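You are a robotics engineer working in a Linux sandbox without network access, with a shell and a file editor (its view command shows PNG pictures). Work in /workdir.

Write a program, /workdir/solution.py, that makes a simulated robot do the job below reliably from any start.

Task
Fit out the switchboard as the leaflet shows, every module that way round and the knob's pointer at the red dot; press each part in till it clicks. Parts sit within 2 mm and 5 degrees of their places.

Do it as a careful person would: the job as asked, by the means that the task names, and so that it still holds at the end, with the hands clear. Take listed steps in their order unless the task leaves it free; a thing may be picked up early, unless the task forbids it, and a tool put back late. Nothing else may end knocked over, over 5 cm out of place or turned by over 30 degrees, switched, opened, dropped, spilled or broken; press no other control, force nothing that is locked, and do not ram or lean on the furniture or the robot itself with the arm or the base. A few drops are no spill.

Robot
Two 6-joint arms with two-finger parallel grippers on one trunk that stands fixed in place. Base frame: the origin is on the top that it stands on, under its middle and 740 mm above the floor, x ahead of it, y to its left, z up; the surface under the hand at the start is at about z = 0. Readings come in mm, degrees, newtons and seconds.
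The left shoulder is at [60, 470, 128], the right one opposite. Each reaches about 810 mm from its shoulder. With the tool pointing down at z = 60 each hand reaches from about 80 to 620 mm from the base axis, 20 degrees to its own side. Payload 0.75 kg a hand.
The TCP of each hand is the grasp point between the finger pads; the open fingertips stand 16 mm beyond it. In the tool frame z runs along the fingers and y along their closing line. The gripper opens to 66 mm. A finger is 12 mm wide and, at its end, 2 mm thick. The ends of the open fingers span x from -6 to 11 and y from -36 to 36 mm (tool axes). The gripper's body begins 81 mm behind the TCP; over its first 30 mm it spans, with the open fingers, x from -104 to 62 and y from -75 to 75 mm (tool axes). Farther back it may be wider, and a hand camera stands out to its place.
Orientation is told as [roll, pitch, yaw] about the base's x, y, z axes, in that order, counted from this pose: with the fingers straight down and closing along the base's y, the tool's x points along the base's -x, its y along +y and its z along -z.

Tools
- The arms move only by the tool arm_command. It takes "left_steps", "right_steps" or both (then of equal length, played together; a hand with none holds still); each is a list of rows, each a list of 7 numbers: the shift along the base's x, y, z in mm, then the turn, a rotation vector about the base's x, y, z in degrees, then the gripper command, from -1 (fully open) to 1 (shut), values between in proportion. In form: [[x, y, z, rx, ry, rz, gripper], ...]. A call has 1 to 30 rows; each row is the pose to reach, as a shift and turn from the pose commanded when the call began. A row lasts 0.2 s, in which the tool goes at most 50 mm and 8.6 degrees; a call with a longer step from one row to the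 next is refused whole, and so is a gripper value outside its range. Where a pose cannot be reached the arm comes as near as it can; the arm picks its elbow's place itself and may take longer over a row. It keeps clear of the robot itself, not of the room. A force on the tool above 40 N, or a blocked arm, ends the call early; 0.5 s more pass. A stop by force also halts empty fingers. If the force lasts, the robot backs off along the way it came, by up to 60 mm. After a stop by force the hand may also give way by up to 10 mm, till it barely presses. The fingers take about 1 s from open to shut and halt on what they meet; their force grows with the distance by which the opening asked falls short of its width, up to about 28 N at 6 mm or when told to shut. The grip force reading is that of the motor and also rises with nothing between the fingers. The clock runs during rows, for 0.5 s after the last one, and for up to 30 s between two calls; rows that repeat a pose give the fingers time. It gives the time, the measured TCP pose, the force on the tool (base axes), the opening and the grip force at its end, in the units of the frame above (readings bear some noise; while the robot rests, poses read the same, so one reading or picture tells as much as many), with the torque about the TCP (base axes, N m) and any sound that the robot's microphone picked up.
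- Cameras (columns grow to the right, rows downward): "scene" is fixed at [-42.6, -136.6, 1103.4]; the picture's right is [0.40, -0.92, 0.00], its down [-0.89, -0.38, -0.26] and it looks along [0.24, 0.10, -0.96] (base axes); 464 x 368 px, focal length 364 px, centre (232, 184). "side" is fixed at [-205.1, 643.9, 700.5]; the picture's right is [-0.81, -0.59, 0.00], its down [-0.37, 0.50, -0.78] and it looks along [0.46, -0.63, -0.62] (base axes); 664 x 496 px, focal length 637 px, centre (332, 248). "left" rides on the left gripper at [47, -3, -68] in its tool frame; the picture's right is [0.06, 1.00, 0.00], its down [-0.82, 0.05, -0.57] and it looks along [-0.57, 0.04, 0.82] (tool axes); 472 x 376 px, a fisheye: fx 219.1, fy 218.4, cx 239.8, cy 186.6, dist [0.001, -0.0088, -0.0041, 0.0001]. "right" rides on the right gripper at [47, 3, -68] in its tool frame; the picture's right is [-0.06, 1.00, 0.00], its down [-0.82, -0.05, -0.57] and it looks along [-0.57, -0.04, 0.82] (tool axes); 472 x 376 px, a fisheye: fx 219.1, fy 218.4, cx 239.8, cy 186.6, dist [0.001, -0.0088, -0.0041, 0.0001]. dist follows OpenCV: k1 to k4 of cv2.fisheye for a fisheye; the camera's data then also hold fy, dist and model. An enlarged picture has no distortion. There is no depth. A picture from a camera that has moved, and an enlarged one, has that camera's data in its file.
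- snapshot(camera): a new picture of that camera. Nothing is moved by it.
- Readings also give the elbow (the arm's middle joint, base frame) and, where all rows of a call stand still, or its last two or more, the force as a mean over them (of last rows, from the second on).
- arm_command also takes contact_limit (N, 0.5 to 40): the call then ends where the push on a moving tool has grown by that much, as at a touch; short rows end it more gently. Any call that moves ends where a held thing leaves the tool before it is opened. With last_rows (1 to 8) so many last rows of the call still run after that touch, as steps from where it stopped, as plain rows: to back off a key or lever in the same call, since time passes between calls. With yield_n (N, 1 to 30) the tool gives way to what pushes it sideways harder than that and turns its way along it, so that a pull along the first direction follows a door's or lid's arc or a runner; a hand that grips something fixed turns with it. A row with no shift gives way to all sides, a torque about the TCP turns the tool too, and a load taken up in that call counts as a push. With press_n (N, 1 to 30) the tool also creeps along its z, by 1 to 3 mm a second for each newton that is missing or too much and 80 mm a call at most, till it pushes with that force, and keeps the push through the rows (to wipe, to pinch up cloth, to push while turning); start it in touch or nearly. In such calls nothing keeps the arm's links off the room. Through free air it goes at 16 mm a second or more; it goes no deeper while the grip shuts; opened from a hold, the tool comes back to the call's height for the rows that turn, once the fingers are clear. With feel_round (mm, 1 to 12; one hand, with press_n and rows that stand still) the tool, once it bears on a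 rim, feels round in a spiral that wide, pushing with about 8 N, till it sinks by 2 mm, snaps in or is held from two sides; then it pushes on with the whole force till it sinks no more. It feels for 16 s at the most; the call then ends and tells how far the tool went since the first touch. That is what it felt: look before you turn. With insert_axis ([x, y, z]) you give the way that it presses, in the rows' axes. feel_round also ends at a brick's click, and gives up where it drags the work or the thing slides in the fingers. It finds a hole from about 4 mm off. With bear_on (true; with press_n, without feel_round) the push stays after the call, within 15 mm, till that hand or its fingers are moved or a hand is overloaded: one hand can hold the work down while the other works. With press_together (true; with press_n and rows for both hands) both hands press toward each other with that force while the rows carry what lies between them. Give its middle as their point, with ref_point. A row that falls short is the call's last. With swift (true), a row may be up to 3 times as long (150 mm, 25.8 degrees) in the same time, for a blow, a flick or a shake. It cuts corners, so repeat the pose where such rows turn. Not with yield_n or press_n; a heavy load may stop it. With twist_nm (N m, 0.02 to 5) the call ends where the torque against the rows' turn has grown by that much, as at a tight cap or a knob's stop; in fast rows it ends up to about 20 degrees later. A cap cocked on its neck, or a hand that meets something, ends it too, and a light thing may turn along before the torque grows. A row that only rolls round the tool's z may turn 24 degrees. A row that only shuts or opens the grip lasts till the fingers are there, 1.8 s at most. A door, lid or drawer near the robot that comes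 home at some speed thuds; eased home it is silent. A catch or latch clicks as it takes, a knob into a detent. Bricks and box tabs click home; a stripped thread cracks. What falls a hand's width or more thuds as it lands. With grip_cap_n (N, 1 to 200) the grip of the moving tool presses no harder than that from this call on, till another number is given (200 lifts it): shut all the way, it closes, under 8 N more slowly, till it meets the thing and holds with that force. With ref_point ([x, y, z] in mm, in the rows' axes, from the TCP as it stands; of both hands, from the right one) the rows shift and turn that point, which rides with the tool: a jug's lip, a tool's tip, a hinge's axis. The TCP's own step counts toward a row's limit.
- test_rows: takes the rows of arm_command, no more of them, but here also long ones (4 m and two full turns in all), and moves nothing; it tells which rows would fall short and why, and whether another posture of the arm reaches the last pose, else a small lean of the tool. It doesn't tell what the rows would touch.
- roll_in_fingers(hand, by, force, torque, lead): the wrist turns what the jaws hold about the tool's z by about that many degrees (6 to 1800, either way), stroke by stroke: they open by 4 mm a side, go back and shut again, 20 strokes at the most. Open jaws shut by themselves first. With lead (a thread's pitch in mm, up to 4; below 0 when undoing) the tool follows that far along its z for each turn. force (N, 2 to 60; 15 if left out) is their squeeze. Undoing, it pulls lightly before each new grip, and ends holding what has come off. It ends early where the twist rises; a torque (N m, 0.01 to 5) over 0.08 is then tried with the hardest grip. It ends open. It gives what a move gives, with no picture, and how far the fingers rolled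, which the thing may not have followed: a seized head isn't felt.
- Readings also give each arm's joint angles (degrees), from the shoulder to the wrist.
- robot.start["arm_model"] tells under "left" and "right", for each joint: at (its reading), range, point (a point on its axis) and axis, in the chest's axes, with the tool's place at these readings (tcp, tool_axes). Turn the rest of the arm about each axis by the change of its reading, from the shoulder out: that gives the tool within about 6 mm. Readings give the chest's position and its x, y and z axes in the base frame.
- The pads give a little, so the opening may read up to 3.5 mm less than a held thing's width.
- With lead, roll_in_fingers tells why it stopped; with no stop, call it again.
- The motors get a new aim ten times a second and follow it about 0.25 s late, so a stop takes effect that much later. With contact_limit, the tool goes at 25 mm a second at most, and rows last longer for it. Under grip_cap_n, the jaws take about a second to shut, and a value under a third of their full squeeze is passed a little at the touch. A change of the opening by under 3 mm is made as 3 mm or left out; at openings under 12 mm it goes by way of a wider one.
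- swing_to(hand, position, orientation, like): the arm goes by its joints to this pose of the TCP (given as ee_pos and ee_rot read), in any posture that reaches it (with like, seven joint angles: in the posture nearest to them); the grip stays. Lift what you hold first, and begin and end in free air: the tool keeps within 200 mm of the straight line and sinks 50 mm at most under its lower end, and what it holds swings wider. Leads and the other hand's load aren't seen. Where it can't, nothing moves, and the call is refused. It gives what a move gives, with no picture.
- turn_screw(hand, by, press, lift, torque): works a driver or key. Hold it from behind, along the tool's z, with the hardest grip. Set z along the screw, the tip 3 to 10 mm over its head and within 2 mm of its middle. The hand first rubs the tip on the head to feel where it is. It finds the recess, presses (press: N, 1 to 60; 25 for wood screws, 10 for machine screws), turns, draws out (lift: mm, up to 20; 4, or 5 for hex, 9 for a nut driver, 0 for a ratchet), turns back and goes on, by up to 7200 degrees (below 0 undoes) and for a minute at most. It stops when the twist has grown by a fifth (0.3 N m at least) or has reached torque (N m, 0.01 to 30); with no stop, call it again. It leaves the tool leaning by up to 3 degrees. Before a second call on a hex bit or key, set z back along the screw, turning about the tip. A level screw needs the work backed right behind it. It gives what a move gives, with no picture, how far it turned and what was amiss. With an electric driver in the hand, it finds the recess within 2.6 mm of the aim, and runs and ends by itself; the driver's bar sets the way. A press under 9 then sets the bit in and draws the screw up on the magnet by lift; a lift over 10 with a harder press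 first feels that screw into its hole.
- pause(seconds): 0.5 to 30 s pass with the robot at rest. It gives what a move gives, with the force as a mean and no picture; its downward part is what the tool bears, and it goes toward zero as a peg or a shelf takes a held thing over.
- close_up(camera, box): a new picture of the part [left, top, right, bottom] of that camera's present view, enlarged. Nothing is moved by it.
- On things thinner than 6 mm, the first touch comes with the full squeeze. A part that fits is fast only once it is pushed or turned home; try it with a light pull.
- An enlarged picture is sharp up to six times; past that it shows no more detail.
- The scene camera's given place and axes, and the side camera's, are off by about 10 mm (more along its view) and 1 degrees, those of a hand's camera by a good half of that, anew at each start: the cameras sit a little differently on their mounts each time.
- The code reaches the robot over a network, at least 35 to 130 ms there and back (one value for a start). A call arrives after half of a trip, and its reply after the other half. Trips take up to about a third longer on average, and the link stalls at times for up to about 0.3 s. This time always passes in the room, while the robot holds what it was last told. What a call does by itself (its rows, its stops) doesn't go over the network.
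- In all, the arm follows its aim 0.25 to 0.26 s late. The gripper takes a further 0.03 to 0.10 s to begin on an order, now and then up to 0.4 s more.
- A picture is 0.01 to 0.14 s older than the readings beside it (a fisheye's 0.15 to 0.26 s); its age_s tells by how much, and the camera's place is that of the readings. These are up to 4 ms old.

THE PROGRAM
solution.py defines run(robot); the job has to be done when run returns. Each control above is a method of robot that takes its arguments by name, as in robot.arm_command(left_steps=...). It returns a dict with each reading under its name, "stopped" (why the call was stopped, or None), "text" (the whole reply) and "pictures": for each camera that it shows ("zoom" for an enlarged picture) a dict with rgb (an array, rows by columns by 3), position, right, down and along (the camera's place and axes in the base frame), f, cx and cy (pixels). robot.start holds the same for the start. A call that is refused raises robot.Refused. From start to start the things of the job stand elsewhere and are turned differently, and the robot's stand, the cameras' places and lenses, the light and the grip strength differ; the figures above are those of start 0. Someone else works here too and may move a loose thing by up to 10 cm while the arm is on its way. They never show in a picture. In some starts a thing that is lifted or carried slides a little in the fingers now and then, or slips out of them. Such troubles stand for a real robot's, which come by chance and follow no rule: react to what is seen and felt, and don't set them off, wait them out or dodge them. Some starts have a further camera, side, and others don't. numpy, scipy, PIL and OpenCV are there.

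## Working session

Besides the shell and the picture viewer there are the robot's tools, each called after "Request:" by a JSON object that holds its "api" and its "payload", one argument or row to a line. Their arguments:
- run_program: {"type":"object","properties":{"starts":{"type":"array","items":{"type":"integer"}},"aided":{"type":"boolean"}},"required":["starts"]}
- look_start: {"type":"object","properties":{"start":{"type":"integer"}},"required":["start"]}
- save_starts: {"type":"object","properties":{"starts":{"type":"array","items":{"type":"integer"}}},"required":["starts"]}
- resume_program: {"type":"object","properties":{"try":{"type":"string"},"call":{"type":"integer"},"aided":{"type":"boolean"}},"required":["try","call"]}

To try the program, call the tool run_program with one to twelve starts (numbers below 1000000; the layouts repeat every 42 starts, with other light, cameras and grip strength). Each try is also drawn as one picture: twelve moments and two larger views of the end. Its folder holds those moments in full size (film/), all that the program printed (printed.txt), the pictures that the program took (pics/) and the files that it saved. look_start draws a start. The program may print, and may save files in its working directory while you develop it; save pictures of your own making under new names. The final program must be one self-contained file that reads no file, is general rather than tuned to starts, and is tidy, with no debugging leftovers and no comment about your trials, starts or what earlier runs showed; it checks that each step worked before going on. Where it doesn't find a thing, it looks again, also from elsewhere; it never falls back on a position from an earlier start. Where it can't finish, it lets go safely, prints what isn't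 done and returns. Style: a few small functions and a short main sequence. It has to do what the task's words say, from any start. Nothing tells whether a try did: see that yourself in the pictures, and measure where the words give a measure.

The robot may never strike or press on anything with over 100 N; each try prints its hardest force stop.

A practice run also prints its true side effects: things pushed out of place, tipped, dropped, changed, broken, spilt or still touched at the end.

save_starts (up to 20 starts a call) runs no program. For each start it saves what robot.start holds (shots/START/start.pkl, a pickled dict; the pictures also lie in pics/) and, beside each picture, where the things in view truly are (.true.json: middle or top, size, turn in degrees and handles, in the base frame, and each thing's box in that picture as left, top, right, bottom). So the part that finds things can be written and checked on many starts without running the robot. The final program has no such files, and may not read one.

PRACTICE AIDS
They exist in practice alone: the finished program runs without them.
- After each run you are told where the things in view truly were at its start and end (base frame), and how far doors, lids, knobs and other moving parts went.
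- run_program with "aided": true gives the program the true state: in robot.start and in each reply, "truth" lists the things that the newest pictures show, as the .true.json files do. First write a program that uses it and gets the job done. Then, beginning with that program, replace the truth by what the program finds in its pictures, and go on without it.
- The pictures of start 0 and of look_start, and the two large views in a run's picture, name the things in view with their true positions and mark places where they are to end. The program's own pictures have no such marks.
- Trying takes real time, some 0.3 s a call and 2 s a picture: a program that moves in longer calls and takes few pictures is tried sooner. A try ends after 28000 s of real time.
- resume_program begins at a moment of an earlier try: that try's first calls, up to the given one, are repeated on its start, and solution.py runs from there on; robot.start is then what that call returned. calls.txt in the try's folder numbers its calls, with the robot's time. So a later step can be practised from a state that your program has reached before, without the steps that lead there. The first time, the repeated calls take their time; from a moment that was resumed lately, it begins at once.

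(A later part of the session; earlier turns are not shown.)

View /workdir/v/ends043.png

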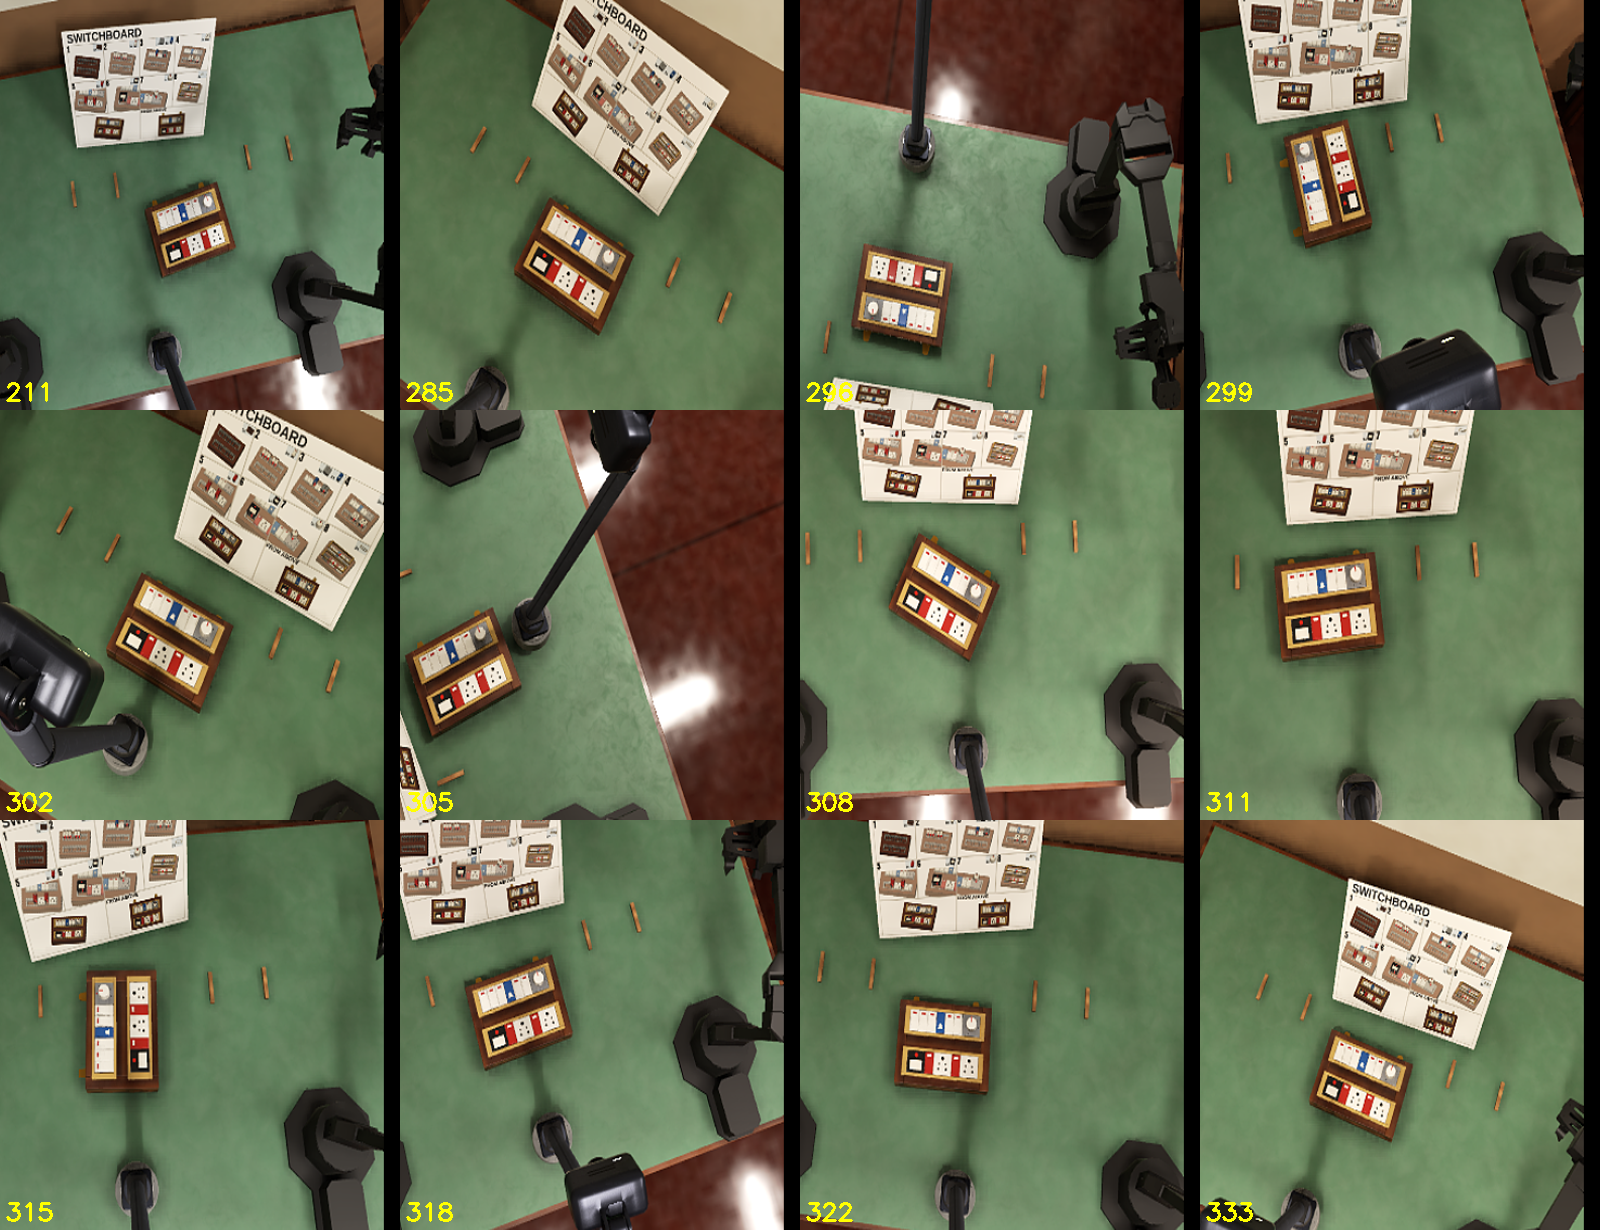

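View /workdir/runs/043_start302/film.png

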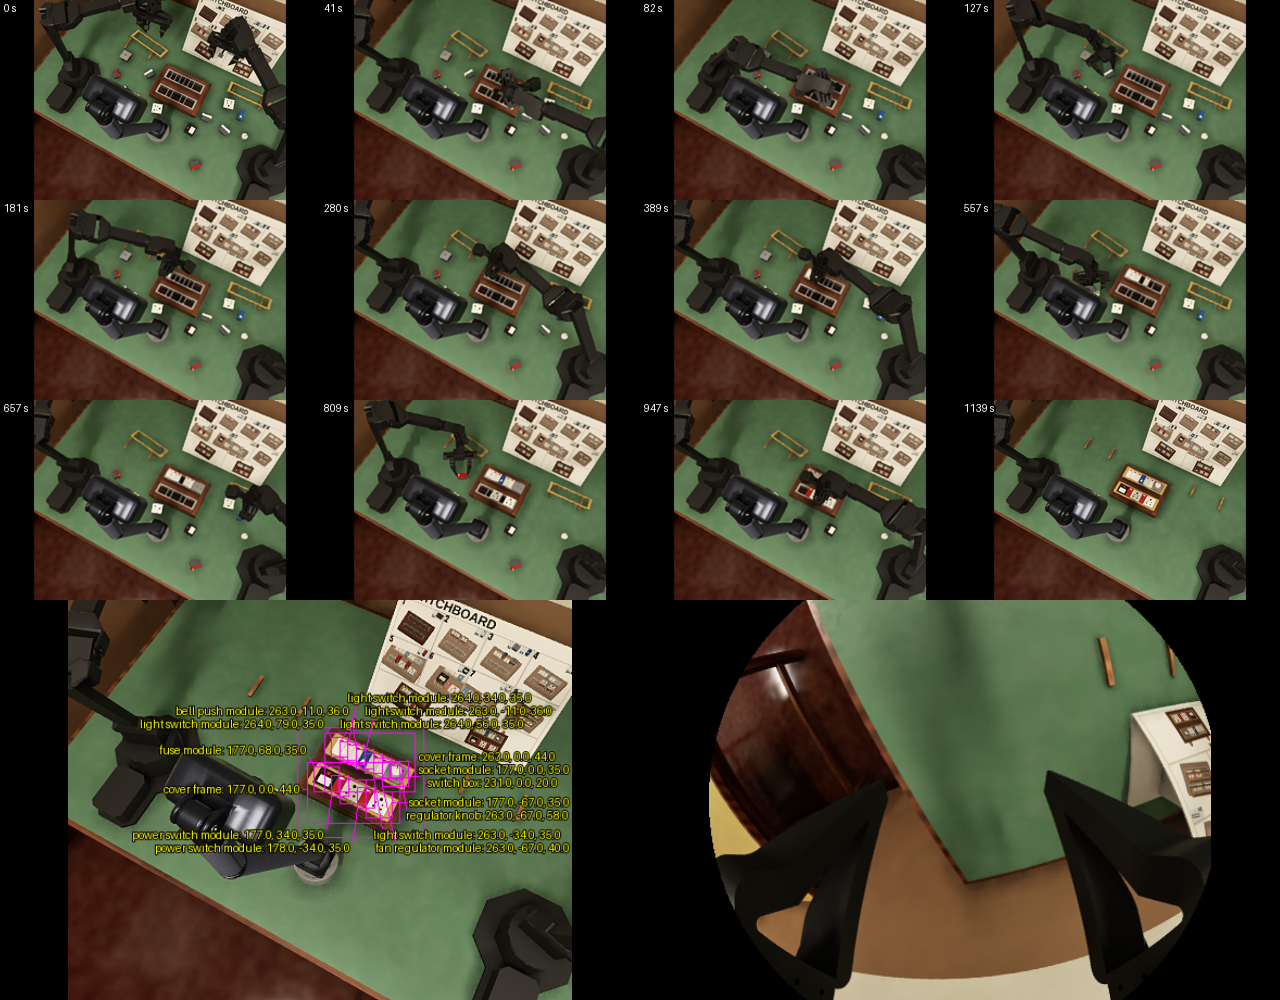

